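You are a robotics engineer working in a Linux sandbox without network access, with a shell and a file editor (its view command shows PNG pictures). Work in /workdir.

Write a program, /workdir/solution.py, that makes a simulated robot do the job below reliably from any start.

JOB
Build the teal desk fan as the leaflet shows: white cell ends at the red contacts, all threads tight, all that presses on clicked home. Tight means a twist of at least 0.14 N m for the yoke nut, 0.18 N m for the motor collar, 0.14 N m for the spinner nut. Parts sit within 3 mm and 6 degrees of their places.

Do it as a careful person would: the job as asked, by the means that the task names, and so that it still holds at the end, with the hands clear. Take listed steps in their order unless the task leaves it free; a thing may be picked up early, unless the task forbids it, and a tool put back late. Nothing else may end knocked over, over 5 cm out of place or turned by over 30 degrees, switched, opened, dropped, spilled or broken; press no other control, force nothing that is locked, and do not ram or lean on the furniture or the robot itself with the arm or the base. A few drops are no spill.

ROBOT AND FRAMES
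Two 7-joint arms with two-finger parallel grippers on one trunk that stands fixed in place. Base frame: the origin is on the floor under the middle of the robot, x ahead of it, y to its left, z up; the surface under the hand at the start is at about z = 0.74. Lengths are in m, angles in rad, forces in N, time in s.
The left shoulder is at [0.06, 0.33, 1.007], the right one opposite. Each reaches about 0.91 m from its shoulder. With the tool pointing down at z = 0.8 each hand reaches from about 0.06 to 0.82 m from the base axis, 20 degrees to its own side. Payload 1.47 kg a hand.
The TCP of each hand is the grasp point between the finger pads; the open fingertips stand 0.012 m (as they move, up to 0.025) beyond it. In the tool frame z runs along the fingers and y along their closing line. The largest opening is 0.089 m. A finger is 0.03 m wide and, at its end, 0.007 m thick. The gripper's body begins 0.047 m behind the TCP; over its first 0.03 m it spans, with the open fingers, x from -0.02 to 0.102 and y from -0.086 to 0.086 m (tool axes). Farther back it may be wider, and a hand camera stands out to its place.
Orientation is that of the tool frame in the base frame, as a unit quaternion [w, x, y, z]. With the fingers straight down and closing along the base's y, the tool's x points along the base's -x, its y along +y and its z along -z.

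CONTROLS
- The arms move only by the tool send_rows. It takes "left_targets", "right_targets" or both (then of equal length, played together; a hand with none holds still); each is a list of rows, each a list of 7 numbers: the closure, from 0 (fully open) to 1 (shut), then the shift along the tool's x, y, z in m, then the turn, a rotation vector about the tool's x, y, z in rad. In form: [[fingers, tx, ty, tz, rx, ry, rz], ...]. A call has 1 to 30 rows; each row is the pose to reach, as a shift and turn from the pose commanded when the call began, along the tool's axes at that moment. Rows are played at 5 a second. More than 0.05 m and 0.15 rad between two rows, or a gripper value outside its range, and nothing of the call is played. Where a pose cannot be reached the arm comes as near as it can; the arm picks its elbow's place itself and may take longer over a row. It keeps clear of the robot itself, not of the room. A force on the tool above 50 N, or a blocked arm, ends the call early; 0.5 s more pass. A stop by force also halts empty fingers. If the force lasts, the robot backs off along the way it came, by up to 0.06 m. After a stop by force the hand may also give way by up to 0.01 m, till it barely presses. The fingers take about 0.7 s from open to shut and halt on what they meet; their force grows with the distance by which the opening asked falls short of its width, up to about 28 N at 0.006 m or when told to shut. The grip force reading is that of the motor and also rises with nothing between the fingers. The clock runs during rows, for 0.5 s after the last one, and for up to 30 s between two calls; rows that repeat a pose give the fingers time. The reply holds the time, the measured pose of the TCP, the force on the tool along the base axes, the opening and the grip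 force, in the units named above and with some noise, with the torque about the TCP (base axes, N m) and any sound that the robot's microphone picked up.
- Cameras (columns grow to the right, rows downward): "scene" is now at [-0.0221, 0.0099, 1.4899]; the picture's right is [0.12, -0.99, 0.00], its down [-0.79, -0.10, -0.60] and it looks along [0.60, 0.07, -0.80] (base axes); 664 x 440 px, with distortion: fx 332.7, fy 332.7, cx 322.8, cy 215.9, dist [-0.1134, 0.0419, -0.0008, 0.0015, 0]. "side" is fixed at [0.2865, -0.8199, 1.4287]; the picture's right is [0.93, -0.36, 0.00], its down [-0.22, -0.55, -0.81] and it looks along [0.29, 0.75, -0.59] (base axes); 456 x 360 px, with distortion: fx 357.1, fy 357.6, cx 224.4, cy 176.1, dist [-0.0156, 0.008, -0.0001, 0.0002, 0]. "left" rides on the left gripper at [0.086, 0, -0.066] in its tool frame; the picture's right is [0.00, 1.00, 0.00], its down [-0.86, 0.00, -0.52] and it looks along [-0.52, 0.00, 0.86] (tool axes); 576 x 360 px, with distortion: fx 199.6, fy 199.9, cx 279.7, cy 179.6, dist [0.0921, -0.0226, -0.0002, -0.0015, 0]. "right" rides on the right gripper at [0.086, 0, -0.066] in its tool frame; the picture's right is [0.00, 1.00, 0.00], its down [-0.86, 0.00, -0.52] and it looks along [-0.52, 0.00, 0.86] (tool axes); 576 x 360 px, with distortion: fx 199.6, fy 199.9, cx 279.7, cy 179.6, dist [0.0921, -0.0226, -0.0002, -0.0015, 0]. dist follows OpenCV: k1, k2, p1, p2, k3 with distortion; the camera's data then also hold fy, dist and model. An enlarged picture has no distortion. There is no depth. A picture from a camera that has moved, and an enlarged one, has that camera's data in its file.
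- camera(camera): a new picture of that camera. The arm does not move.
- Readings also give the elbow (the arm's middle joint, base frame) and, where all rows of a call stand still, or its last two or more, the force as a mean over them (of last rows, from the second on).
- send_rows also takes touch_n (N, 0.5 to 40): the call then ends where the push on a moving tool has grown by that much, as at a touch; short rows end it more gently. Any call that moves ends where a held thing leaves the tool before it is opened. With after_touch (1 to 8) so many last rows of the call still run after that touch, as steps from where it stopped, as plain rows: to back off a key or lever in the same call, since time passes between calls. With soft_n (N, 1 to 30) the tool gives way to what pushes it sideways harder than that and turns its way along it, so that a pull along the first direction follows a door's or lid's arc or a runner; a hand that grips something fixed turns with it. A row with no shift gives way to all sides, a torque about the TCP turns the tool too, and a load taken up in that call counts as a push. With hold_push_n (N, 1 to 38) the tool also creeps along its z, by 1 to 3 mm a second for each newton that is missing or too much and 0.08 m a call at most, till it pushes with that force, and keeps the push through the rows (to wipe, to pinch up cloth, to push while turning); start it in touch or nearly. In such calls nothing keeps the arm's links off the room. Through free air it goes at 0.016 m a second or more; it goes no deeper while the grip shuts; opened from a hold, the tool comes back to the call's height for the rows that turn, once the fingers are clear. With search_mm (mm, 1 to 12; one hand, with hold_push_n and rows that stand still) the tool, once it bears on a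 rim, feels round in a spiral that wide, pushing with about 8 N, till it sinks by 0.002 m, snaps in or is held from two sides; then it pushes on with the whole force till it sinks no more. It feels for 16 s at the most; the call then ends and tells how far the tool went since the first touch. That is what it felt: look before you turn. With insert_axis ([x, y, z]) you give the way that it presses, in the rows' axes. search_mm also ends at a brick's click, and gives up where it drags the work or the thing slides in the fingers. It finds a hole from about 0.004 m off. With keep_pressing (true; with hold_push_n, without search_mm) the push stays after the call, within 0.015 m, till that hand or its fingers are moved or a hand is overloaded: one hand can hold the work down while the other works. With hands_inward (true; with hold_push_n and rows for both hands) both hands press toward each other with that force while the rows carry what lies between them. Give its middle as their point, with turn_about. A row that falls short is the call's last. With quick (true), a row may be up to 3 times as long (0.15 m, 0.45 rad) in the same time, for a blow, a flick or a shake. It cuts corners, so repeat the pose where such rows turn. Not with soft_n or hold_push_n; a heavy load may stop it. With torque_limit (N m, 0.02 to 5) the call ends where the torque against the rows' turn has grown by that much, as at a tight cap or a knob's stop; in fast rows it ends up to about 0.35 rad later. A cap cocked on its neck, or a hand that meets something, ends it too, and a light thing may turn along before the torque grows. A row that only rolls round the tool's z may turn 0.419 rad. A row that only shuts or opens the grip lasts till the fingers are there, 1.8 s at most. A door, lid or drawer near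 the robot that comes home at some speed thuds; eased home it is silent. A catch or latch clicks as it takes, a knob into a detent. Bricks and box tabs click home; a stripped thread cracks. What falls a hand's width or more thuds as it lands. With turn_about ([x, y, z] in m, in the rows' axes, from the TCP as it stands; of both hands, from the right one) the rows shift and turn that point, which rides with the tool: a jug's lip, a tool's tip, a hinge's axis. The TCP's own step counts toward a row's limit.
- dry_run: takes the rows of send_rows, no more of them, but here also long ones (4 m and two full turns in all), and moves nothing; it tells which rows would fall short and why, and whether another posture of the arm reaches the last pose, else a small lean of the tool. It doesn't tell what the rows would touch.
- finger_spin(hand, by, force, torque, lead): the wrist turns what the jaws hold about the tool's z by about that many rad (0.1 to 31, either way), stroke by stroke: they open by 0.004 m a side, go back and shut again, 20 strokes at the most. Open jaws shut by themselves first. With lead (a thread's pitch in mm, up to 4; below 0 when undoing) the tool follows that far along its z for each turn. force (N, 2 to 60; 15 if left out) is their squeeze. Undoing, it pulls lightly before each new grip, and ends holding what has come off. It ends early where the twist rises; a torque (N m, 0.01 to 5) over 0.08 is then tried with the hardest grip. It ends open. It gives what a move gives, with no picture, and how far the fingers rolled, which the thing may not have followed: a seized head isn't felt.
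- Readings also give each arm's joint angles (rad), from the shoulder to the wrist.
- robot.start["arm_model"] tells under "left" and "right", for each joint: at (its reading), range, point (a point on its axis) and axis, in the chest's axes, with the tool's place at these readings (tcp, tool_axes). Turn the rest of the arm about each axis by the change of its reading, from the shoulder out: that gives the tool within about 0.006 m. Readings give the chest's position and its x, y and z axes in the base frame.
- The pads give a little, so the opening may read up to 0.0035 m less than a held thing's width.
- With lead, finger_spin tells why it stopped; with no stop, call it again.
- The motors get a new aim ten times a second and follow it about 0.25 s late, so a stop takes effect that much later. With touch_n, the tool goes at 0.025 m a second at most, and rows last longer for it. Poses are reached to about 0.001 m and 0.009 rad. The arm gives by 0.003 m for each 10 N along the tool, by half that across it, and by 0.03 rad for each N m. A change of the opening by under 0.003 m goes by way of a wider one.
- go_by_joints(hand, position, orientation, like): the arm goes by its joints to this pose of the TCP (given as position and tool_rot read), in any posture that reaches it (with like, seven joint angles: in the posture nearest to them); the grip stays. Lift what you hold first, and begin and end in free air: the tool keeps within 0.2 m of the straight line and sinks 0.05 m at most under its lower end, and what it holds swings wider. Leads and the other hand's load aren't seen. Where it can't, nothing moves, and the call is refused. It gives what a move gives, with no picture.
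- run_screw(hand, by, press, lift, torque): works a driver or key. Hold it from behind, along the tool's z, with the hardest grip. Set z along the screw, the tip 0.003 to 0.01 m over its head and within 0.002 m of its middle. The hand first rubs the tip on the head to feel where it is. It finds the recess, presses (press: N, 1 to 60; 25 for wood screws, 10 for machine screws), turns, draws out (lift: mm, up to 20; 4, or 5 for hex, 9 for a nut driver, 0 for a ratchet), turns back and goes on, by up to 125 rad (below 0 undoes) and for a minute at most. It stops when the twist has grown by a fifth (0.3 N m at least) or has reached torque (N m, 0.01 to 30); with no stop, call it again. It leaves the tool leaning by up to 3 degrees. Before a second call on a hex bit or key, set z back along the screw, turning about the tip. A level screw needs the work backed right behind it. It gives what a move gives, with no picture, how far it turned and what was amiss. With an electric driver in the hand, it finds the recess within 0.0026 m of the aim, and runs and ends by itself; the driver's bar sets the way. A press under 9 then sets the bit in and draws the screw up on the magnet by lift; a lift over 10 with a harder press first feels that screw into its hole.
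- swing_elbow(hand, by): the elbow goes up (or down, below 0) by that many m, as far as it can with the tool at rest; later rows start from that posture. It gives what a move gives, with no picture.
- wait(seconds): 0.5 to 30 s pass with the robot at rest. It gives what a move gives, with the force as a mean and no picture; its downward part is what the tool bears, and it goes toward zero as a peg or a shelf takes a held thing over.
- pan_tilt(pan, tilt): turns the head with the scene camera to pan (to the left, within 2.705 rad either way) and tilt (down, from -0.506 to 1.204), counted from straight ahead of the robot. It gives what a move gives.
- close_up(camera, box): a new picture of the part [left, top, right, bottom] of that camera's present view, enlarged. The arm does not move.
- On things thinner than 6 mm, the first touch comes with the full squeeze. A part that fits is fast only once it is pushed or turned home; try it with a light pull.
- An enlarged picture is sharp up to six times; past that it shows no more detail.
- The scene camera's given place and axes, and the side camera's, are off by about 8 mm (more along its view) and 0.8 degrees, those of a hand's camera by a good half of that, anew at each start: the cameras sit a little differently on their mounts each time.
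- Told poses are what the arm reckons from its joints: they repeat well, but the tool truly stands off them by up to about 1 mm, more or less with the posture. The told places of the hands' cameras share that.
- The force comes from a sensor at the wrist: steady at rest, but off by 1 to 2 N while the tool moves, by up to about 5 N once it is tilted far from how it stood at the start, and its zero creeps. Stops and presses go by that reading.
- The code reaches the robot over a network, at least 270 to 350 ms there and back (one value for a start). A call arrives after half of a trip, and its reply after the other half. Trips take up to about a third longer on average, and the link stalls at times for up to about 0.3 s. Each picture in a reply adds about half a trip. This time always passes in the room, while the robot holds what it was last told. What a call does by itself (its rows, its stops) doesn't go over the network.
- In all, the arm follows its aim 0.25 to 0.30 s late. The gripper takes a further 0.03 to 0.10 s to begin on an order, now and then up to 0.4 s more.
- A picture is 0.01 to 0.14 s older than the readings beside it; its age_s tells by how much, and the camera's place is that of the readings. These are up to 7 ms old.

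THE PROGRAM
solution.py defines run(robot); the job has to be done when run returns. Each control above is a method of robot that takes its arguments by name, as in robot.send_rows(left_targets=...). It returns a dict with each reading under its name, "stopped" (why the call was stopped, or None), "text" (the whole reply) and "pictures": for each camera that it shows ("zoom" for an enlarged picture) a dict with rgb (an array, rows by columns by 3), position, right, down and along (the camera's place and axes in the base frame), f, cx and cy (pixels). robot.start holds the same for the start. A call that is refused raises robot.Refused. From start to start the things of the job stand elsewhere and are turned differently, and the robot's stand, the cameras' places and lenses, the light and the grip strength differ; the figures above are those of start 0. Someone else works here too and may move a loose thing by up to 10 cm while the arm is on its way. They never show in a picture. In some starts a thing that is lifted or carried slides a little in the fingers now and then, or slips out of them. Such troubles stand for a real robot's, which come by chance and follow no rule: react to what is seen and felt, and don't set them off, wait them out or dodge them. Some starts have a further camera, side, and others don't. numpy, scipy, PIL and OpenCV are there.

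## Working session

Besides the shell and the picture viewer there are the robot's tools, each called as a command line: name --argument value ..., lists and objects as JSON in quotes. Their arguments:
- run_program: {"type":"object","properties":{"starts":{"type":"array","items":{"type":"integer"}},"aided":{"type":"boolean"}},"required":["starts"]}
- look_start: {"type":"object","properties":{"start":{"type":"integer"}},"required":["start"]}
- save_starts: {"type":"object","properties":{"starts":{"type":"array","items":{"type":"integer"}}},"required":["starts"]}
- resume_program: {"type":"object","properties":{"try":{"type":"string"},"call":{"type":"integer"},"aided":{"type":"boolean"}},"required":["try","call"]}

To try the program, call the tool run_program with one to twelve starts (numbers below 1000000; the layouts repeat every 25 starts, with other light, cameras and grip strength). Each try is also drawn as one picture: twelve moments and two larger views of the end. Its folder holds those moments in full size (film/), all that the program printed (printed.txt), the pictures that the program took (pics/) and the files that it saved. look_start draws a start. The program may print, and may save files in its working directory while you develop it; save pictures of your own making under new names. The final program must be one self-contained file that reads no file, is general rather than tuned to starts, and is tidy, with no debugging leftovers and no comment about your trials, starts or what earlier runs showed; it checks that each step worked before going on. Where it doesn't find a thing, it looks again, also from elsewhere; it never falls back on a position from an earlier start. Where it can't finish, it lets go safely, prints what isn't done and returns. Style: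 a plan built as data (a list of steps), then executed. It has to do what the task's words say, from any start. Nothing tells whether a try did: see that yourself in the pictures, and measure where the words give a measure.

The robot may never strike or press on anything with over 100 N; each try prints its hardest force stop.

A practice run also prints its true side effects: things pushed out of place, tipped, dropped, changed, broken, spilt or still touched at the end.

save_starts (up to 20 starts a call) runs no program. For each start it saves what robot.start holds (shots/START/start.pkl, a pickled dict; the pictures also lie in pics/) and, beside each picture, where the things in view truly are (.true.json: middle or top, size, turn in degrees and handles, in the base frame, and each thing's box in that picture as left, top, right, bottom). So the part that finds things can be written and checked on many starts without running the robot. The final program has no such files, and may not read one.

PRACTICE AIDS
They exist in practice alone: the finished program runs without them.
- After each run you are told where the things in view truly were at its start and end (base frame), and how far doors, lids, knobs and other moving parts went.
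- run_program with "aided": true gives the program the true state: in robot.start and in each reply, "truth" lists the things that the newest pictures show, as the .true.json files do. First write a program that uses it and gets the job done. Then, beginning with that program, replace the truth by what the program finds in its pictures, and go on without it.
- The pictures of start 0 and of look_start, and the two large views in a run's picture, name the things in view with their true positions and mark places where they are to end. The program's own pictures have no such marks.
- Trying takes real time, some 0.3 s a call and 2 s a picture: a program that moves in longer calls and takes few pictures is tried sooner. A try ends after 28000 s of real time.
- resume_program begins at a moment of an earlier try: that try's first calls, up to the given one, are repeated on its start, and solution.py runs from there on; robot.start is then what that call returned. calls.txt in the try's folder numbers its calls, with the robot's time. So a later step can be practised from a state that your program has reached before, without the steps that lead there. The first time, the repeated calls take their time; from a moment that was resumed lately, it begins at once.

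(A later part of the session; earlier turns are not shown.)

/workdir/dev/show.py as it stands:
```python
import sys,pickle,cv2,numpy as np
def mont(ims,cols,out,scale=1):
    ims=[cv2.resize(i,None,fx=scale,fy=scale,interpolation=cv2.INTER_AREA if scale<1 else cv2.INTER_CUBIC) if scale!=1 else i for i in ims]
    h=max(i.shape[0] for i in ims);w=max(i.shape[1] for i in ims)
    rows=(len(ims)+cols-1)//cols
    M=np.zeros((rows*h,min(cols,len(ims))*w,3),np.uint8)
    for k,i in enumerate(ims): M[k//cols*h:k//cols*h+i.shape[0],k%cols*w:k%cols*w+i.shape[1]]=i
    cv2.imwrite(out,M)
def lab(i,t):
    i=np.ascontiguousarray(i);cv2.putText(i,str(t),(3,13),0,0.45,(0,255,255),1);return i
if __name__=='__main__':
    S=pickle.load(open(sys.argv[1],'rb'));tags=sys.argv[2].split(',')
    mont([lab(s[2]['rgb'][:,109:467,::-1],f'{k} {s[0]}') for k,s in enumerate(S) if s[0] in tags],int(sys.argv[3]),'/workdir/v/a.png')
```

```bash
cd /workdir; cat src/grips.py src/handler.py
```

```text
# --------------------------------------------------------------------------
# Ways to take hold of the parts
# --------------------------------------------------------------------------

@dataclass(frozen=True)
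class Grip:
    """The fingers close on width round the place at, their tips as low as tip (mm, in the part's frame).

    turns are the sides (degrees) on which the hand's camera may be.
    """
    width: float
    tip: float
    turns: tuple = (0,)
    at: tuple = (0, 0)
    cost: float = 0.0

    def tool(self, turn, lean=0.0):
        """The tool's pose in the part's frame."""
        heel = 11.5 * min(1.0, lean / 0.6)
        height = self.tip + (15.5 - heel) * math.sin(lean)
        tips = tool_down(self.at[0] * MM, self.at[1] * MM, height * MM, math.radians(turn), lean)
        return tips @ pose((heel * MM, 0, -fingertip(self.width * MM)))


EVERY_SIDE = tuple(range(0, 360, 15))

FITTING_GRIPS = {
    BASE: [Grip(73.3, 12.5, (90, 270), (0, -4))],
    WEIGHT: [Grip(64, 10.5, (0,)), Grip(12, 12, (90,), cost=0.5)],
    CELL: [Grip(18.4, 3.5, (0, 180))],
    BOARD: [Grip(49.7, 15, (90,)), Grip(21.2, 7, (0,), cost=1.0)],
    SHELL: [Grip(8, 33.5, EVERY_SIDE, (0, 14))],
    KNOB: [Grip(20, 3)],
    YOKE: [Grip(8, 68, (90, 270), (76, 0))],
    NUT: [Grip(30, 4)],
    DRUM: [Grip(38, 7, (90,)), Grip(38, 7, (60, 75, 105, 120), cost=0.5), Grip(38, 7, (0, 30, 150), cost=1.0)],
    CLIP: [Grip(31, 4, (0, 180), (6, 0))],
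    MOTOR: [Grip(21.6, 17.5, (90,))],
    COLLAR: [Grip(46.3, 4)],
    IMPELLER: [Grip(26, 12.7, (0, 18, 36, 54))],
    SPINNER: [Grip(22.4, 2.5)],
    GRILLE: [Grip(42.2, 25)],
    CAP: [Grip(37.5, 6.5)],
}

FETCHING_GRIPS = {
    **FITTING_GRIPS,
    WEIGHT: [Grip(12, 3, (90,)), Grip(64, 3, (0,), cost=0.3)],
    CELL: [Grip(18.4, tip, (0, 180), (x, 0), abs(x) / 20 + tip / 5) for x in (0, -12, 12, -24, 24) for tip in (3.5, 6.5)],
    BOARD: [Grip(49.7, 12, (90,)), Grip(21.2, 3, (0,))],
    YOKE: [Grip(8, 55, (90, 270), (76, 0)), Grip(26, 55, (0, 180), (76, 0), cost=0.3)],
    DRUM: [Grip(38, 6, EVERY_SIDE[:12])],
    CLIP: [Grip(14, 2.5, (90,)), Grip(31, 2.5, (0,))],
    MOTOR: [Grip(21.6, 4, (90,)), Grip(27.6, 4, (0, 15, 30, 150, 165))],
    CAP: [Grip(37.5, 2.5)],
}


def likenesses(shape, T):
    """The poses in which a shape looks as it does at T."""
    step = shape.period or math.radians(15)
    return [T @ flat(yaw=k * step) for k in range(round(2 * math.pi / step))]


@dataclass
class Grasp:
    arm: Arm
    part: Part
    tool: np.ndarray
    hold: np.ndarray
    width: float
    gap: float
    cost: float

    @property
    def depth(self):
        """How far the hand must draw back for its fingertips to be clear of the part."""
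        return fingertip(self.width) - apply(self.hold, self.part.shape.corners)[:, 2].min()

    @property
    def lookout(self):
        return backed(self.tool, max(self.depth + 0.035, 0.9 * self.part.shape.radius + 0.01))


# --------------------------------------------------------------------------
# Handling: getting about, picking up, setting down
# --------------------------------------------------------------------------

LEANS = tuple(math.radians(degrees) for degrees in (0, 15, 28, 38, 46, 53))


class Handler:
    def __init__(self, robot):
        self.world = World()
        self.eyes = Eyes(robot, self.world)
        self.arms = [Arm(robot, "left"), Arm(robot, "right")]
        self.site = np.array([0.41, 0.0, TABLE_Z])

    # Getting about

    @staticmethod
    def lifted(arm, T, level):
        """The pose raised to a level, and drawn in as far as the arm needs."""
        T = raised(T, max(0.0, level - T[2, 3]))
        inward = (arm.shoulder - T[:3, 3]) * (1, 1, 0)
        for k in range(20):
            if arm.solve(shifted(T, inward * 0.02 * k)) is not None:
                return shifted(T, inward * 0.02 * k)
        return None

    def passable(self, arm, start, end, need):
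        """Whether the way by the joints from start to end keeps clear of everything."""
        load, but = ((arm.held.shape, arm.hold), [arm.held]) if arm.held else (None, [])
        first, last = (self.world.room(arm, arm.links(q)[0], arm.gap, but, load, q) for q in (start, end))
        count = int(max(np.abs(end - start)[:6].max() / 0.035, abs(end[6] - start[6]) / 0.15)) + 2
        for q in np.linspace(start, end, count + 1)[1:-1]:
            for thing, distance in self.world.room(arm, arm.links(q)[0], arm.gap, but, load, q).items():
                if distance < max(0, min(need, first.get(thing, FAR) - 1.5 * MM, last.get(thing, FAR) - 1.5 * MM)):
                    return False
        return True

    def route(self, arm, goal, need):
        for level in (0, 0.83, 0.86, 0.89, 0.92, 0.95, 0.98, 1.02, 1.06, 1.12, 1.2):
            up, over = (self.lifted(arm, T, level) if level > T[2, 3] + 0.01 else None for T in (arm.pose, goal))
            for stops in ([over], [up], [up, over]) if level else ([],):
                if any(T is None or self.room_now(arm, T) < need for T in stops):
                    continue
                joints = [arm.joints] + [arm.solve(T) for T in stops + [goal]]
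                if all(self.passable(arm, a, b, need) for a, b in zip(joints, joints[1:])):
                    return stops + [goal]
        return None

    def room_now(self, arm, T, gap=None):
        load, but = ((arm.held.shape, arm.hold), [arm.held]) if arm.held else (None, [])
        return self.world.least_room(arm, T, gap or arm.gap, but, load)

    def draw_clear(self, arm):
        """Lifts a hand straight up from between things."""
        heights = np.arange(0, 0.14, 0.015)
        height = next((h for h in heights if self.room_now(arm, raised(arm.aim, h)) > 8 * MM), 0)
        if height:
            self.check(arm, arm.follow(raised(arm.aim, height)))

    def open_up(self, arm):
        """Opens an empty hand fully if there is room."""
        if not arm.held and arm.closure and self.room_now(arm, arm.pose, OPEN) > 8 * MM:
            arm.follow(OPEN)

    def travel(self, arm, goal):
        """Brings a hand to a pose in free air by a clear way, with the other arm out of its way."""
        for other in self.arms:
            if other is not arm and goal is not arm.rest:
                self.park(other)
        if arm.solve(goal) is None:
            raise Trouble(f"the {arm.side} arm cannot reach its next place")
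        self.draw_clear(arm)
        stops = self.route(arm, goal, 0.02) or self.route(arm, goal, 0.008)
        if not stops:
            raise Trouble(f"the {arm.side} arm has no clear way")
        for T in stops:
            self.check(arm, arm.swing(T))
        self.open_up(arm)

    def park(self, arm):
        if norm(arm.pose[:3, 3] - arm.rest[:3, 3]) > 0.02:
            self.travel(arm, arm.rest)

    def check(self, arm, reply):
        """Raises Trouble if a move in free air was cut short or the part has left the hand."""
        if arm.held and (arm.gap < arm.width - 4.5 * MM or "left the tool" in str(reply["stopped"])):
            part, arm.held = arm.held, None
            part.lose(arm.pose[:3, 3])
            raise Trouble(f"the {part.name} has slipped out of the fingers")
        if reply["stopped"]:
            raise Trouble(f"the {arm.side} arm was stopped: {reply['stopped']}")

    # The hand cameras

    def calibrate(self, arm, part):
        pictures = []
        self.park(next(other for other in self.arms if other is not arm))
        toward = math.atan2(*(part.middle - arm.shoulder)[1::-1])
        for roll, ahead, aside in ((-2.4, 0.05, 0.0), (-0.8, 0.02, 0.05), (0.8, 0.07, -0.05), (2.4, 0.03, 0.0)):
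            T = tool_down(*part.middle[:2], TABLE_Z + 0.14, toward + roll * arm.sign) @ pose((ahead - 0.05, aside, 0))
            views = (self.lifted(arm, T, TABLE_Z + height) for height in (0.14, 0.17, 0.2))
            T = next((T for T in views if T is not None and self.world.least_room(arm, T, OPEN) > 0.015), None)
            if T is not None:
                self.travel(arm, T)
                pictures.append(arm.photo(bounds(part.shape, part.pose, part.doubt + 0.015)))
        self.eyes.calibrate(arm, part, pictures)
        self.eyes.glance(arm, arm.photo(), [part])

    # Picking up

    def grasps(self, arm, part, grips, leans=(0.0,)):
        """The grasps that the arm can reach, whatever stands in their way."""
        if arm.sign * part.middle[1] < -0.14 or not arm.calibrated:
            return
        for T, grip, lean in itertools.product(likenesses(part.shape, part.pose), grips, leans):
            for turn in grip.turns:
                hold = inv(grip.tool(turn, lean))
                grasp = Grasp(arm, part, T @ inv(hold), hold, grip.width * MM, 0.0, grip.cost + 2 * lean)
                joints, lookout = arm.solve(grasp.tool), arm.solve(grasp.lookout)
                if joints is not None and lookout is not None and abs(joints[6] - lookout[6]) < 1:
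                    grasp.cost += 0.1 * joints[6] ** 2 + 0.3 * abs(joints[4]) + 2 * norm(grasp.tool[:2, 3] - arm.shoulder[:2])
                    yield grasp

    def hindrances(self, grasp):
        """What is in the way of a grasp; sets how far the fingers open for it, and adds the cost of a tight fit."""
        arm, part = grasp.arm, grasp.part
        for spare, cost in ((8 * MM, 0.0), (4 * MM, 0.5), (2.2 * MM, 1.5)):
            grasp.gap = min(OPEN, grasp.width + 2 * spare)
            rooms = [self.world.room(arm, backed(grasp.tool, back), grasp.gap) for back in (0, 0.025, 0.05)]
            rooms.append(self.world.room(arm, grasp.lookout, OPEN))
            rooms.append(self.world.room(arm, raised(grasp.tool, 0.02), grasp.width, [part]))
            least = {thing: min(room.get(thing, FAR) for room in rooms) for thing in set().union(*rooms)}
            least[part] = least.get(part, FAR) + part.doubt + 2 * MM
            least[None] += 0.0 if least[None] < 3 * MM else FAR
            if part.shape is CELL:
                least[self.world.parts["rack"]] = least.get(self.world.parts["rack"], FAR) + self.world.parts["rack"].doubt + 2 * MM
            blocking = {thing for thing, distance in least.items() if distance < 2 * MM}
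            if not blocking:
                grasp.cost += cost + 1.5 * ramp(min(d for thing, d in least.items() if thing is not part), 0.015, 0)
                break
        return blocking

    def best_grasp(self, grasps):
        best = None
        for grasp in sorted(grasps, key=lambda grasp: grasp.cost):
            if best and grasp.cost >= best.cost:
                break
            if not self.hindrances(grasp) and (not best or grasp.cost < best.cost):
                best = grasp
        return best

    def look_at(self, arm, part):
        """Measures a loose part from where the hand is."""
        picture = arm.photo(bounds(part.shape, part.pose, part.doubt + 0.035))
        sight = self.eyes.spot(part, picture, 1.5 * part.doubt + 8 * MM)
        if sight.score < LIKELY - 0.1 * part.aslant:
            part.lose()
            raise Trouble(f"the {part.name} is not where it was seen")
        self.eyes.settle(part, sight.pose)
        self.eyes.glance(arm, picture, [part])
        if part.shape is CELL:
            part.aslant = self.world.on_rack(part.pose) or part.pose[2, 3] > TABLE_Z + 2 * MM
        if part.aslant:
            here = arm.aim
            aside = max((here @ pose((0, 0.05 * k, -0.01)) for k in BOTH), key=lambda T: self.world.least_room(arm, T, OPEN))
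            self.check(arm, arm.follow(aside))
            part.pose = self.eyes.triangulate(part, [picture, arm.photo(bounds(part.shape, part.pose, 0.02))]).pose
            self.check(arm, arm.follow(here))

    def pick(self, options):
        """Picks a part up by the best of the grasps that options() gives, as seen from close by."""
        grasp = self.best_grasp(options())
        for _ in range(4):
            if grasp is None:
                return None
            arm, part, lookout = grasp.arm, grasp.part, grasp.lookout
            self.travel(arm, lookout)
            self.look_at(arm, part)
            grasps = list(options())
            for other in grasps:
                turn = norm(rotvec(inv(lookout) @ other.tool))
                other.near = other.arm is arm and other.part is part and turn < 0.5 and norm((other.lookout - lookout)[:3, 3]) < 0.04
                other.cost += turn if other.near else 3
            grasp = self.best_grasp(grasps)
            if grasp and grasp.near:
                self.take(grasp)
                return arm
        return None

    def take(self, grasp):
        """Brings the fingers down round a part, shuts them and lifts it."""
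        arm, part = grasp.arm, grasp.part
        self.check(arm, arm.follow(grasp.gap, backed(grasp.tool, grasp.depth + 8 * MM)))
        picture = self.eyes.among_others(part, arm.photo(bounds(part.shape, part.pose, 0.015)))
        sight = fit(part.shape, [picture], part.pose, on_level(part.shape, 2 * MM, 0.02, part.pose), 2 * MM)
        sight.score = score(part.shape, picture, sight)
        trace("last look", part.name, sight.score, sight.agreement, sight.share, sight.values * 1000, sight, picture, part.shape)
        if sight.agreement < 0.35:
            arm.follow(grasp.lookout, OPEN)
            part.doubt = 0.03
            raise Trouble(f"the {part.name} is no longer under the hand")
        reply = arm.follow(grasp.tool, touch_n=7)
        if not reply["stopped"]:
            arm.follow(0.0)
        trace("shut", part.name, arm.gap * 1000, grasp.width * 1000, arm.force, reply["stopped"])
        if reply["stopped"] or not -4 * MM < arm.gap - grasp.width < 1.5 * MM:
            arm.follow(grasp.gap, grasp.lookout, OPEN)
            part.doubt = 0.01
            raise Trouble(f"the fingers did not get the {part.name}")
        arm.held, arm.hold, arm.width = part, inv(arm.pose) @ part.pose, grasp.width
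        arm.hold[1, 3] = grasp.hold[1, 3]
        part.aslant = False
        self.check(arm, arm.follow(raised(arm.aim, 0.025)))

    def feel(self, arm):
        """Looks how the part sits in the fingers, in which it may have slid."""
        part, shape = arm.held, arm.held.shape
        picture = arm.photo(bounds(shape, arm.pose @ arm.hold, 12 * MM))
        T, pads = arm.pose @ arm.hold, arm.pose @ pose((0, 0, fingertip(arm.width) - 5 * MM))
        spin = bool(shape.period)
        firm = fit(shape, [picture], T, (2 * MM, 0.3 * MM, 0.3 * MM, 0.001, 0.003, 0.004 * spin), 2 * MM, pads)
        slides = [pads @ pose((x * MM, 0, z * MM), (0, pitch, 0)) @ inv(pads)
                  for x, z, pitch in ((0, 0, 0), (0, 4, 0), (4, 2, 0), (-4, 2, 0), (0, 2, 0.15), (0, 2, -0.15))]
        slid = max((fit(shape, [picture], slide @ T, (4 * MM, 0.3 * MM, 3 * MM, 0.002, 0.1, 0.02 * spin), 3 * MM, pads)
                    for slide in slides), key=lambda result: result.agreement)
        sight = slid if slid.agreement > firm.agreement + 0.1 else firm
        trace("held", part.name, firm.agreement, firm.values * 1000, "SLID" if sight is slid else "free", slid.agreement,
              twist(inv(pads) @ slid.pose @ inv(T) @ pads) * 1000, sight, picture, shape)
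        arm.hold = inv(arm.pose) @ sight.pose

    # Finding what is lost

    def viewpoint(self, place, height, turn=0.0):
        """An arm and a pose from which its camera looks down on a place."""
        for arm in sorted(self.arms, key=lambda arm: norm(arm.shoulder - place)):
            toward = math.atan2(*(place - arm.shoulder)[1::-1]) + turn * arm.sign
            for lean, rise in itertools.product((0.35, 0.6, 0.85), (0, 0.04, 0.08, 0.14)):
                T = tool_down(*place, toward, lean)
                T = shifted(T, -T[:3, :3] @ (arm.mount[:3, 3] + arm.mount[:3, 2] * (height + rise)))
                if arm.calibrated and self.world.least_room(arm, T, OPEN) > 0.015:
                    return arm, T
        return None, None

    def examine(self, part, sight):
        """Looks from close by whether what was seen from afar is the lost part."""
        part.pose, part.doubt = sight.pose, 8 * MM
        arm, T = self.viewpoint(part.middle, 0.16 + part.shape.radius)
        if arm is None:
            return sight.score > LIKELY
        self.travel(arm, T)
        sight = self.eyes.spot(part, arm.photo(bounds(part.shape, part.pose, 0.035)), 0.02, any_way=True)
        part.pose, part.doubt = sight.pose, 2 * MM
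        return sight.score > LIKELY + 0.05

    def searches(self, part):
        """Pictures in which a lost part may show, each with the places to try in it."""
        places = self.world.places(1.5 * coarseness(part.shape))
        for arm in self.arms:
            self.park(arm)
        yield self.eyes.overview(), places
        near = self.site if part.last_seen is None else part.last_seen
        spots = sorted(self.world.places(0.19) + (0.08, 0.08, 0), key=lambda spot: norm(spot - near))
        for spot, turn in [(np.r_[near[:2], TABLE_Z], turn) for turn in (0, 1.5, -1.5)] + [(spot, 0) for spot in spots]:
            arm, T = self.viewpoint(spot, 0.28, turn)
            if arm:
                self.travel(arm, T)
                yield arm.photo(grid(spot, 0.16, 0.04)), places[np.linalg.norm(places - spot, axis=1) < 0.2]

    def find(self, part):
        refuted = []
        for picture, places in self.searches(part):
            for sight in self.eyes.candidates(part, picture, places)[:4]:
                middle = apply(sight.pose, part.shape.middle)
                trace("candidate", part.name, sight.score, middle, tilt_of(sight.pose))
                if sight.score > 0.45 and all(norm(middle - other) > 0.015 for other in refuted):
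                    if self.examine(part, sight):
                        return
                    part.pose = None
                    refuted.append(middle)
        raise Trouble(f"the {part.name} is nowhere to be seen")

    # Setting down

    def let_go(self, arm, T, spare=5 * MM):
        """Opens the fingers a little and draws them off the part, which is left at T."""
        part, arm.held = arm.held, None
        part.pose, part.doubt, part.pixel = T, 0.0, None
        back = fingertip(arm.width) - apply(arm.hold, part.shape.corners)[:, 2].min() + 0.025
        self.check(arm, arm.follow(min(OPEN, arm.width + 2 * spare), backed(arm.aim, back)))
        self.open_up(arm)

    def set_down(self, arm, T):
        """Sets what the hand holds on the bench at T."""
        self.travel(arm, raised(T @ inv(arm.hold), 0.025))
        self.feel(arm)
        tool = T @ inv(arm.hold)
        self.check(arm, arm.follow(raised(tool, 0.02), raised(tool, 5 * MM)))
        arm.follow(raised(tool, -2.5 * MM), touch_n=3, step=3 * MM)
        trace("set down", (arm.pose - tool)[:3, 3] * 1000, arm.force)
        part = arm.held
        self.let_go(arm, T)
        part.doubt = 3 * MM

    def resting_place(self, arm):
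        """A free place on the bench for what the hand holds, from which an upright hand can take it again."""
        part = arm.held
        places = self.world.places(0.02)
        reach = np.linalg.norm(places[:, :2] - arm.shoulder[:2], axis=1)
        radius = np.linalg.norm(part.shape.corners[:, :2], axis=1).max()
        free = self.world.free_floor(places, [part]) - radius
        off_site = np.linalg.norm(places - self.site, axis=1) - radius
        cost = np.abs(reach - 0.5) + 4 * np.maximum(0, 0.07 - free) + 3 * np.maximum(0, 0.2 - off_site)
        cost += 0.3 * np.linalg.norm(places - arm.pose[:3, 3], axis=1) + np.maximum(0, -arm.sign * places[:, 1])
        usable = (free > 0.02) & (off_site > 0.12) & (reach > 0.33) & (reach < 0.64)
        heading = math.atan2(*(arm.pose[:3, 0] + arm.pose[:3, 2])[1::-1]) - yaw_of(arm.pose @ arm.hold)
        for place in places[usable][np.argsort(cost[usable])][:60]:
            toward = math.atan2(*(place - arm.shoulder)[1::-1])
            for turn in (0, 0.5, -0.5, 1.2, -1.2):
                T = flat(*place, toward + turn - heading)
                tool = T @ inv(arm.hold)
                rooms = [self.world.room(arm, at, OPEN, [part]) for at in (tool, raised(tool, 0.02), backed(tool, 0.06))]
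                if all(distance > (0.015 if thing else 0) for room in rooms for thing, distance in room.items()):
                    return T
        raise Trouble(f"there is no free place for the {part.name}")

    def fetch(self, part, depth=0):
        """Brings a part that is too far off or hemmed in to a free place, after whatever is in the way."""
        def options():
            return [grasp for arm in self.arms for grasp in self.grasps(arm, part, FETCHING_GRIPS[part.shape], LEANS)]

        arm = self.pick(options)
        if arm:
            return self.set_down(arm, self.resting_place(arm))
        loose = set(self.world.loose()) - {part}
        blocking = [things for things in map(self.hindrances, sorted(options(), key=lambda grasp: grasp.cost)) if things <= loose]
        if not blocking or depth > 1:
            raise Trouble(f"the {part.name} cannot be reached")
        for other in min(blocking, key=len):
            self.fetch(other, depth + 1)
```

```bash
cd /workdir; cat src/builder.py dev/hooks.py dev/build.py dev/tune.py dev/ck.py
```

```text
# --------------------------------------------------------------------------
# Building the fan
# --------------------------------------------------------------------------

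@dataclass(frozen=True)
class Step:
    """A part, the part that it goes on, its place there, and how it is put in.

    It first meets its host entry above that place. From view (back, up) the hand's camera sees both.
    """
    title: str
    shape: Shape
    action: str
    host: str = None
    place: np.ndarray = None
    entry: float = 0.0
    view: tuple = (0.0, 0.03)
    mark: Shape = None
    force: float = 2.5
    click: bool = False
    start: float = 0.0
    spare: float = 4 * MM
    torque: float = 0.0
    stroke: float = 0.0
    turns: tuple = None


class Builder(Handler):
    def prepare(self):
        self.world.bench = flat(0.62, 0, TABLE_Z)
        for arm in self.arms:
            arm.swing(arm.rest)
        self.eyes.find_bench()
        self.eyes.survey()

    def in_the_way(self, base, T):
        box = np.array([[BASE.corners.min(0), BASE.corners.max(0)]])
        return [part for part, gap in self.world.gaps(T, box, [base]).items() if gap + part.doubt < 0.022]

    def choose_site(self, base):
        """A place for the base that both arms reach, away from the bench's edge and with little on it."""
        def cost(T):
            edge = apply(inv(self.world.bench), T[:3, 3])[0] - BENCH.corners[:, 0].min()
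            things = sum(100 if part.shape is RACK else 1 for part in self.in_the_way(base, T))
            return things + 25 * max(0, 0.19 - edge) + 60 * norm((T[:3, 3] - (0.41, 0, TABLE_Z)) * (1, 1.3, 1)) ** 2

        return min((flat(*place, -math.pi / 2) for place in grid((0.41, 0, TABLE_Z), 0.12, 0.015)), key=cost)

    def set_up(self, step):
        """Stands the base where both hands can work on it."""
        base = self.world.parts["base"]
        first, second = sorted(self.arms, key=lambda arm: norm(arm.shoulder - base.middle))
        if not first.calibrated:
            self.calibrate(first, base)
        if norm(base.pose[:3, 3] - self.site) > 0.02 or abs(yaw_of(base.pose) + math.pi / 2) > 0.1:
            T = self.choose_site(base)
            self.site = T[:3, 3]
            trace("site", self.site, [part.name for part in self.in_the_way(base, T)])
            if not second.calibrated and second.sign * base.middle[1] > -0.1:
                self.calibrate(second, base)
            for part in self.in_the_way(base, T):
                self.fetch(part)
            self.set_down(self.bring(BASE, T), T)
        for arm in self.arms:
            if not arm.calibrated:
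                self.calibrate(arm, base)
        base.fitted = True

    def placings(self, arm, shape, hold, width, T, turns=None):
        """Costs and tool poses that put a part so held at T, cheapest first."""
        found = []
        for like in likenesses(shape, T):
            tool = like @ inv(hold)
            joints = arm.solve(tool)
            if turns and min(abs(wrap(yaw_of(inv(T) @ tool) - math.radians(turn))) for turn in turns) > 0.14:
                continue
            if joints is not None:
                room = self.world.room(arm, tool, min(OPEN, width + 4 * MM), [part for part in self.world.loose() if part.shape is shape])
                least = min(distance + (thing.doubt if thing else FAR) for thing, distance in room.items())
                if least > -0.5 * MM:
                    found.append((0.1 * joints[6] ** 2 + 0.3 * abs(yaw_of(tool)), like))
        return sorted(found, key=lambda item: item[0])

    def fitting_grasps(self, arms, parts, T):
        """Grasps with an upright hand after which the part can be put at T."""
        costs = {}
        for arm, part in itertools.product(arms, parts):
            for grasp in self.grasps(arm, part, FITTING_GRIPS[part.shape]):
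                key = (arm, grasp.hold.tobytes())
                if key not in costs:
                    costs[key] = [cost for cost, _ in self.placings(arm, part.shape, grasp.hold, grasp.width, T)]
                if costs[key]:
                    grasp.cost += costs[key][0] + 0.5 * (norm(arm.pose[:3, 3] - arm.rest[:3, 3]) < 0.02)
                    yield grasp

    def bring(self, shape, T):
        """Picks up a part of that shape, so that it can be put at T."""
        for _ in range(4):
            parts = [part for part in self.world.loose() if part.shape is shape]
            upright = [part for part in parts if tilt_of(part.pose) < 0.4]
            if not upright:
                raise Trouble(f"the {parts[0].name} has toppled")
            arm = self.pick(lambda: self.fitting_grasps(self.arms, upright, T))
            if arm:
                return arm
            self.fetch(min(upright, key=lambda part: min(norm(part.middle - arm.shoulder) for arm in self.arms)))
        raise Trouble(f"the {parts[0].name} cannot be taken up")

    def recover(self):
        """Frees the hands and finds whatever is lost."""
        for arm in self.arms:
            if arm.held:
                self.set_down(arm, self.resting_place(arm))
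            self.open_up(arm)
        for part in self.world.parts.values():
            if part.pose is None and part.shape is not RACK:
                self.find(part)

    def locate(self, part, picture, mark=None, held=None):
        """Fits a fitted part's place on its level, where the other parts of the fan may hide it."""
        picture, mark = copy.copy(picture), mark or part.shape
        picture.screens, picture.taken = list(picture.screens), picture.taken.copy()
        for other in self.world.fan():
            if other is not part:
                picture.screen(other.shape, other.pose)
        sight = None
        for x, y, turn in [(0, 0, 0)] + [(0, 0, 1.7 * k) for k in (-1, 1, -2, 2) if mark.period] + RING:
            other = fit(mark, [picture], part.pose @ flat_mm(x, y, 0, turn), on_level(mark, 2 * MM, 0.02), 2.5 * MM)
            if sight is None or other.agreement > sight.agreement + 0.02:
                sight = other
        sight.values = twist(inv(part.pose) @ sight.pose)
        trace("locate", part.name, sight.agreement, sight.share, sight.values * 1000, sight, picture, mark)
        return sight

    def sight_up(self, arm, step):
        """Looks at the part in the hand and at its place; gives the part's pose at that place."""
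        part, host = arm.held, self.world.parts[step.host]
        like = self.placings(arm, part.shape, arm.hold, arm.width, host.pose @ step.place, step.turns)[0][1]
        place = inv(host.pose) @ like
        self.travel(arm, like @ inv(arm.hold) @ pose((-step.view[0], 0, -step.entry - step.view[1])))
        self.feel(arm)
        picture = arm.photo(bounds(step.mark or host.shape, host.pose, 8 * MM))
        picture.screen(part.shape, arm.pose @ arm.hold)
        sight = self.locate(host, picture, step.mark)
        change = sight.pose @ inv(host.pose)
        for other in self.world.fan():
            other.pose = change @ other.pose
        return host.pose @ place

    def lower(self, arm, step, goal, height):
        """Lowers the part until it is that high above its place or bears on something; gives the force in free air."""
        self.check(arm, arm.follow(raised(goal, step.entry + 0.6 * step.view[1]), raised(goal, step.entry + 4 * MM)))
        free = arm.force[2]
        arm.sounds.clear()
        slowing = [raised(goal, height + k * MM) for k in (3.5, 2, 1, 0) if height + k * MM < step.entry + 4 * MM]
        reply = arm.follow(*slowing, touch_n=3, step=2 * MM)
        trace("lower", (arm.pose - goal)[:3, 3] * 1000, arm.force, arm.sounds, reply["stopped"])
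        return free

    def press(self, arm, goal, force, free, click=False):
        """Presses down little by little, up to a force or a click; gives the height above the goal."""
        for _ in range(60):
            height = (arm.pose - goal)[2, 3]
            if arm.force[2] - free > force or height < -SEATED or click and "snap" in arm.sounds and height < SEATED:
                break
            self.check(arm, arm.follow(raised(arm.aim, -0.7 * MM - 0.1 * MM * max(0, arm.force[2] - free))))
            trace("press", (arm.aim - goal)[2, 3] * 1000, (arm.pose - goal)[:3, 3] * 1000, arm.force, arm.sounds)
        return height

    def ease(self, arm):
        """Takes the push off the tool."""
        return raised(arm.aim, (arm.pose - arm.aim)[2, 3])

    def finish(self, arm, step, T):
        """Lets go of the part at T and looks that it has stayed there."""
        part = arm.held
        arm.follow(self.ease(arm))
        part.fitted = True
        self.let_go(arm, T, step.spare)
        sight = self.locate(part, arm.photo(bounds(part.shape, T, 15 * MM)))
        trace("after", part.name, twist(inv(self.world.parts[step.host].pose) @ sight.pose) * 1000, arm.sounds)
        if sight.agreement > 0.5:
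            part.pose = sight.pose

    def put_in(self, step):
        """Lays a part into its place, and presses it until it clicks if it is one that does."""
        arm = self.bring(step.shape, self.world.parts[step.host].pose @ step.place)
        for miss in MISSES[:2]:
            T = self.sight_up(arm, step)
            goal = shifted(T @ inv(arm.hold), miss)
            free = self.lower(arm, step, goal, 2.2 * MM)
            height = self.press(arm, goal, step.force, free, step.click)
            if abs(height) < SEATED and ("snap" in arm.sounds or not step.click):
                return self.finish(arm, step, T)
            trace("NOT HOME", height * 1000)
            if height < SEATED:
                return self.finish(arm, step, T)
            self.check(arm, arm.follow(raised(goal, step.entry + 0.6 * step.view[1])))
        raise Trouble(f"the {arm.held.name} does not go home")

    def stroke(self, arm, T, angle, **options):
        """Turns the part at T about its axis."""
        tool = arm.aim
        axis = pose(np.r_[T[:2, 3], 0])
        if norm((T - tool)[:2, 3]) < 0.1 * MM and tilt_of(tool @ DOWN) < 1e-4:
            legs = [tool @ flat(yaw=angle)]
        else:
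            legs = [axis @ flat(yaw=-part) @ inv(axis) @ tool for part in np.linspace(0, angle, int(abs(angle) / 0.13) + 2)[1:]]
        return arm.follow(*legs, **options)

    def screw_on(self, step):
        """Runs a nut down its thread, stroke by stroke, and tightens it."""
        arm = self.bring(step.shape, self.world.parts[step.host].pose @ step.place)
        T = self.sight_up(arm, step) @ flat(yaw=step.stroke / 2)
        goal = T @ inv(arm.hold)
        free = self.lower(arm, step, goal, step.start + 2.2 * MM)
        height = self.press(arm, goal, 3, free)
        upright = tool_down(*T[:2, 3], goal[2, 3], yaw_of(goal))
        for k in range(int((step.start / PITCH + 3) * 2 * math.pi / step.stroke)):
            before = arm.pose[2, 3]
            reply = self.stroke(arm, T, step.stroke, torque_limit=0.1)
            height += arm.pose[2, 3] - before
            trace("stroke", k, height * 1000, (arm.pose - upright)[:3, 3] * 1000, rotvec(inv(upright) @ arm.pose)[2], arm.force, arm.torque, arm.gap * 1000, arm.sounds, reply["stopped"])
            again = raised(upright, height)
            arm.follow(self.ease(arm), arm.width + 8 * MM, again @ flat(yaw=yaw_of(inv(again) @ arm.aim)), again, 0.0, raised(again, -1.2 * MM))
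            if reply["stopped"]:
                break
        self.press(arm, goal, 7, free)
        for k in range(int(step.stroke / 0.1)):
            arm.follow(arm.aim @ flat(yaw=0.1))
            trace("tighten", (arm.pose - upright)[:3, 3] * 1000, rotvec(inv(upright) @ arm.pose)[2], arm.force, arm.torque, arm.gap * 1000, arm.sounds)
            if arm.torque[2] > step.torque + CONFIG.get("over", 10) / 100:
                break
        self.finish(arm, step, T)


SEATED = 3 * MM
PITCH = 1.5 * MM
RING = [(3.5 * math.cos(k * math.pi / 3), 3.5 * math.sin(k * math.pi / 3), 0) for k in range(6)]
MISSES = [np.array([x, y, 0]) * MM for x, y in ((0, 0), (0, 0), (1, 0), (-1, 0), (0, 1), (0, -1))]

SHAFT_TOP = Shape(0, *MOTOR.solids[1:])

PLAN = [
    Step("base", BASE, "set_up"),
    *(Step("weight", WEIGHT, "put_in", "base", flat_mm(51.8 * k, 14, 4), 8 * MM, spare=1.7 * MM) for k in BOTH),
    *(Step("cell", CELL, "put_in", "base", flat_mm(0, y, 7.6), 14 * MM, force=22, click=True, spare=1.7 * MM) for y in CELL_ROWS),
    Step("dial board", BOARD, "put_in", "base", flat_mm(0, -42, 8), 6 * MM, force=14, click=True),
    Step("shell", SHELL, "put_in", "base", flat_mm(0, 0, 7), 37 * MM, (0.09, 0.03), force=14, click=True),
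    *(Step("knob", KNOB, "put_in", "shell", flat_mm(22 * k, -42, 28), 13 * MM, force=6, click=True) for k in BOTH),
    Step("yoke", YOKE, "put_in", "shell", flat_mm(0, 14, 27.3), 24 * MM),
    Step("yoke nut", NUT, "screw_on", "shell", flat_mm(0, 14, 32.9), 18 * MM, torque=0.14, stroke=1.7, start=8 * MM, turns=(90, 270)),
    Step("drum", DRUM, "put_in", "yoke", flat_mm(0, 0, 65.8), 47 * MM, (0.05, 0.02)),
    *(Step("clip", CLIP, "put_in", "yoke", flat_mm(76 * k, 0, 105.5), 9 * MM, force=10, click=True) for k in BOTH),
    Step("motor", MOTOR, "put_in", "drum", flat_mm(0, 0, 3.5), 18 * MM, (0.0, 0.04)),
    Step("collar", COLLAR, "screw_on", "motor", flat_mm(0, 0, 9.8), 46 * MM, (0.02, 0.02), torque=0.18, stroke=2.8, start=6.5 * MM),
    Step("impeller", IMPELLER, "put_in", "motor", flat_mm(0, 0, 27.5), 29 * MM, (0.06, 0.03)),
    Step("spinner nut", SPINNER, "screw_on", "motor", flat_mm(0, 0, 46.5), 10 * MM, torque=0.14, stroke=2.8, start=5.5 * MM),
    Step("grille", GRILLE, "put_in", "drum", flat_mm(0, 0, 47.5), 18 * MM, (0.07, 0.03), force=14, click=True),
    Step("cap", CAP, "put_in", "grille", flat_mm(0, 0, 26.2), 7 * MM, force=10, click=True),
]


def run(robot):
    builder = Builder(robot)
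    for number, step in enumerate(dev_steps(builder)):
        for attempt in range(5):
            try:
                builder.recover()
                getattr(builder, step.action)(step)
                break
            except Trouble as trouble:
                print(f"{step.title}: {trouble}")
                trace("TROUBLE", trouble)
        else:
            return


# ---- development only ----
import os, pickle, time, json, traceback
np.set_printoptions(precision=2, suppress=True, linewidth=200)
DEV = dict(calls=0, clock=0.0, n=0, t0=time.time())
CONFIG = __CONFIG__
LOG = open('log.txt', 'w')


def trace(*a):
    pic = next((x for x in a if isinstance(x, Picture)), None)
    sight = next((x for x in a if isinstance(x, Fit)), None)
    shape = next((x for x in a if isinstance(x, Shape)), None)
    tag = ''
    if pic is not None and sight is not None and a[0] != 'seen':
        DEV['n'] += 1
        tag = f"#{DEV['n']}"
        os.makedirs('fits', exist_ok=True)
        im = cv2.resize(pic.rgb[..., ::-1].astype(np.uint8), None, fx=1.5, fy=1.5, interpolation=cv2.INTER_CUBIC)
        view = sight.views[0]
        to_camera = inv(pic.camera) @ sight.pose
        if len(view.points):
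            good = (np.abs(view.misses(to_camera)) < 1.5 * max(1, 0.25 * MM / view.grain)) & (view.weight > 0)
            for p, ok in zip(pic.pixels(apply(to_camera, view.points)), good):
                q = ((p + 0.5) * 1.5 - 0.5) * 16
                cv2.circle(im, (int(q[0]), int(q[1])), 12, (0, 255, 255) if ok else (255, 0, 255), -1, cv2.LINE_AA, 4)
        cv2.putText(im, f'{tag} {a[0]} {a[1]}', (4, 16), 0, 0.55, (0, 255, 255), 1)
        cv2.imwrite(f"fits/{DEV['n']:03d}_{a[0]}_{a[1]}.jpg", im, [1, 92])
        names = {v: k for k, v in globals().items() if isinstance(v, Shape)}
        pickle.dump(dict(rgb=pic.rgb.astype(np.uint8), told=pic.told, camera=pic.camera, f=pic.f, centre=pic.centre, cast=pic.cast,
                         pose=sight.pose, shape=names.get(shape), call=DEV['calls'],
                         screens=[(next((n for s, n in names.items() if s.solids is solids), None), inv(b)) for solids, b in pic.screens],
                         arms=[(x.pose, x.gap) for x in DEV['builder'].arms]),
                    open(f"fits/{DEV['n']:03d}.pkl", 'wb'))
    words = [f'{x:.2f}' if isinstance(x, float) else str(x) for x in a if not isinstance(x, (Picture, Fit, Shape))]
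    LOG.write(f"[{DEV['calls']} {DEV['clock']:.0f}s] {' '.join(words)} {tag}\n")
    LOG.flush()


class Counted:
    def __init__(self, robot):
        self.robot, self.Refused = robot, robot.Refused
        self.start = robot.start

    def __getattr__(self, name):
        def call(**kw):
            DEV['calls'] += 1
            reply = getattr(self.robot, name)(**kw)
            DEV['clock'] = reply.get('clock', DEV['clock'])
            DEV['reply'] = reply
            with open('replies.txt', 'a') as f:
                f.write(f"[{DEV['calls']}] {name} {({k: v for k, v in kw.items() if 'targets' not in k})} {[(len(v), np.round(v[-1], 4).tolist()) for k, v in kw.items() if 'targets' in k]}\n{reply['text']}\n")
            if reply.get('truth'):
                DEV['truth'] = reply['truth']
            return reply
        return call


class Saver(pickle.Pickler):
    def persistent_id(self, x):
        if isinstance(x, Counted):
            return 'robot'
        if isinstance(x, Shape):
            return next(k for k, v in globals().items() if v is x)
        if isinstance(x, type) and globals().get(x.__name__) is x:
            return x.__name__
        return None


class Loader(pickle.Unpickler):
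    def persistent_load(self, k):
        return DEV['robot'] if k == 'robot' else globals()[k]


def checkpoint(builder, number, name):
    view = builder.eyes.survey_view
    if view is not None:
        view.rgb = view.smooth = view.taken = None
        view.clues, view.screens = {}, []
    Saver(open(f'ck_{name}.pkl', 'wb')).dump((builder.__dict__, number, DEV['calls']))
    trace('CHECKPOINT', name, 'call', DEV['calls'], 'real', round(time.time() - DEV['t0']))


def dev_steps(builder):
    DEV['builder'] = builder
    first = 0
    if CONFIG.get('resume'):
        state, first, DEV['calls'] = Loader(open(CONFIG['resume'], 'rb')).load()
        builder.__dict__.update(state)
        for arm in builder.arms:
            arm.sounds = []
    else:
        builder.prepare()
    for number in range(first, min(len(PLAN), CONFIG.get('until', 99))):
        checkpoint(builder, number, number)
        trace('=== STEP', number, PLAN[number].title)
        yield PLAN[number]
    checkpoint(builder, number + 1, number + 1)


_run = run


def run(robot):
    DEV['robot'] = Counted(robot)
    if CONFIG.get('resume'):
        DEV['robot'].start = pickle.load(open('/workdir/shots/0/start.pkl', 'rb'))
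    try:
        _run(DEV['robot'])
    except Exception:
        print(traceback.format_exc()[-1200:])
    print('calls', DEV['calls'], 'real', round(time.time() - DEV['t0']), 'cpu', round(time.process_time()))
import sys,re
# build.py [resume=path] [until=N] [extra=file] | final
FILES=('geom','shape','parts','picture','detect','arm','world','eyes','grips','handler','builder')
src=''.join(open(f'/workdir/src/{f}.py').read() for f in FILES)
cfg={k:(int(v) if v.isdigit() else v) for k,v in (a.split('=') for a in sys.argv[1:])}
if 'resume' in cfg: cfg['resume']='/workdir/runs/'+cfg['resume']
src+=open('/workdir/dev/hooks.py').read().replace('__CONFIG__',repr(cfg))
if 'extra' in cfg: src+=open('/workdir/dev/'+cfg['extra']).read()
compile(src,'solution.py','exec')
open('/workdir/solution.py','w').write(src)
from ck import *
import glob
def gather(pattern, runs, limit=12, minscore=None):
    out=[]
    for r in runs:
        for f in sorted(glob.glob(f'/workdir/runs/{r}/fits/*{pattern}*.jpg')):
            kind=f.split('/')[-1].split('_')[1]
            out.append((kind, f'{r}/fits/{f.split("/")[-1][:3]}.pkl'))
    rng=np.random.default_rng(0)
    if len(out)>limit: out=[out[i] for i in sorted(rng.permutation(len(out))[:limit])]
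    return [(k,f)+loadfit(f) for k,f in out]
def evaluate(shape, items, keep=False):
    res=[]
    for it in items:
        kind,f,p,d=it
        T=d['pose']
        if kind=='held':
            T=flat(*T[:3,3],yaw_of(T)); spread=(2*MM,2*MM,0.6*MM,0.004,0.004,0.02*bool(shape.period))
        else: spread=on_level(shape,2*MM,0.02)
        r=fit(shape,[p],T,spread,1.5*MM); res.append(r)
        if keep and kind!='held': d['pose']=r.pose
    return res
def tune(make, params, items, steps=(0.6,0.3,0.15), free=None):
    params=dict(params)
    val=lambda q:np.mean([r.agreement for r in evaluate(make(**q),items)])
    best=val(params); print('start',round(best,3))
    for s in steps:
        for k in free or params:
            for sign in (1,-1):
                moved=False
                for _ in range(5):
                    q=dict(params); q[k]=round(q[k]+sign*s,2); v=val(q)
                    if v>best+0.001: best,params,moved=v,q,True
                    else: break
                if moved: break
        print(s,round(best,3),params,flush=True)
    print([(it[0][:4],round(r.agreement,2)) for it,r in zip(items,evaluate(make(**params),items))])
    return params
def overlay(shape, items, out='/workdir/v/a.png', cols=3, k=1, gamma=0.7):
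    ims=[]
    for it,r in zip(items,evaluate(shape,items)):
        p=it[2]; im=(255*(p.rgb[...,::-1]/255)**gamma).astype(np.uint8)
        im=cv2.resize(im,None,fx=k,fy=k,interpolation=cv2.INTER_CUBIC)
        v=r.views[0]; tc=inv(p.camera)@r.pose
        if len(v.points):
            good=(np.abs(v.misses(tc))<1.5*max(1,0.25*MM/v.grain))&(v.weight>0)
            for q,ok in zip(p.pixels(apply(tc,v.points)),good):
                q=((q+0.5)*k-0.5)*16; cv2.circle(im,(int(q[0]),int(q[1])),9,(0,255,255) if ok else (255,0,255),-1,cv2.LINE_AA,4)
        cv2.putText(im,f'{it[0]} {it[1][:10]} {it[1][-7:-4]} {r.agreement:.2f}',(4,16),0,0.5,(0,0,255),1); ims.append(cv2.resize(im,(int(576*k),int(360*k))))
    while len(ims)%cols: ims.append(ims[0]*0)
    cv2.imwrite(out,np.vstack([np.hstack(ims[i:i+cols]) for i in range(0,len(ims),cols)]))
import sys,os,pickle
sys.path.insert(0,'/workdir/dev')
FILES=('geom','shape','parts','picture','detect','arm','world','eyes','grips','handler','builder')
os.makedirs('/tmp/ck',exist_ok=True); os.chdir('/tmp/ck')
for f in FILES: exec(compile(open(f'/workdir/src/{f}.py').read(),f'/workdir/src/{f}.py','exec'))
exec(open('/workdir/dev/hooks.py').read().replace('__CONFIG__','{}'))
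from show import mont,lab
def trace(*a): print(*[round(x,3) if isinstance(x,float) else x for x in a if not isinstance(x,(Fit,Picture,Shape))])
def load(path):
    DEV['robot']=None
    b=Builder.__new__(Builder)
    b.__dict__.update(Loader(open('/workdir/runs/'+path,'rb')).load()[0]); DEV['builder']=b
    return b
def loadfit(path):
    d=pickle.load(open('/workdir/runs/'+path,'rb'))
    t=d['told']
    p=Picture(dict(rgb=d['rgb'],position=t[:3,3],right=t[:3,0],down=t[:3,1],along=t[:3,2],f=d['f'],cx=d['centre'][0],cy=d['centre'][1]),inv(t)@d['camera'],d['cast'])
    for n,T in d['screens']:
        if n: p.screen(globals()[n],T)
        else: p.screen(fingers_shape(round(min(d['arms'],key=lambda a:norm(a[0][:3,3]-T[:3,3]))[1],3)),T)
    return p,d
def draw(im,pic,shape,T,col=(0,255,255),k=1,off=(0,0)):
    ev=EdgeView(shape,pic,inv(pic.camera)@T)
    for p in pic.project(apply(T,ev.points)):
        q=((p-off+0.5)*k-0.5)*16; cv2.circle(im,(int(q[0]),int(q[1])),10,col,-1,cv2.LINE_AA,4)
```

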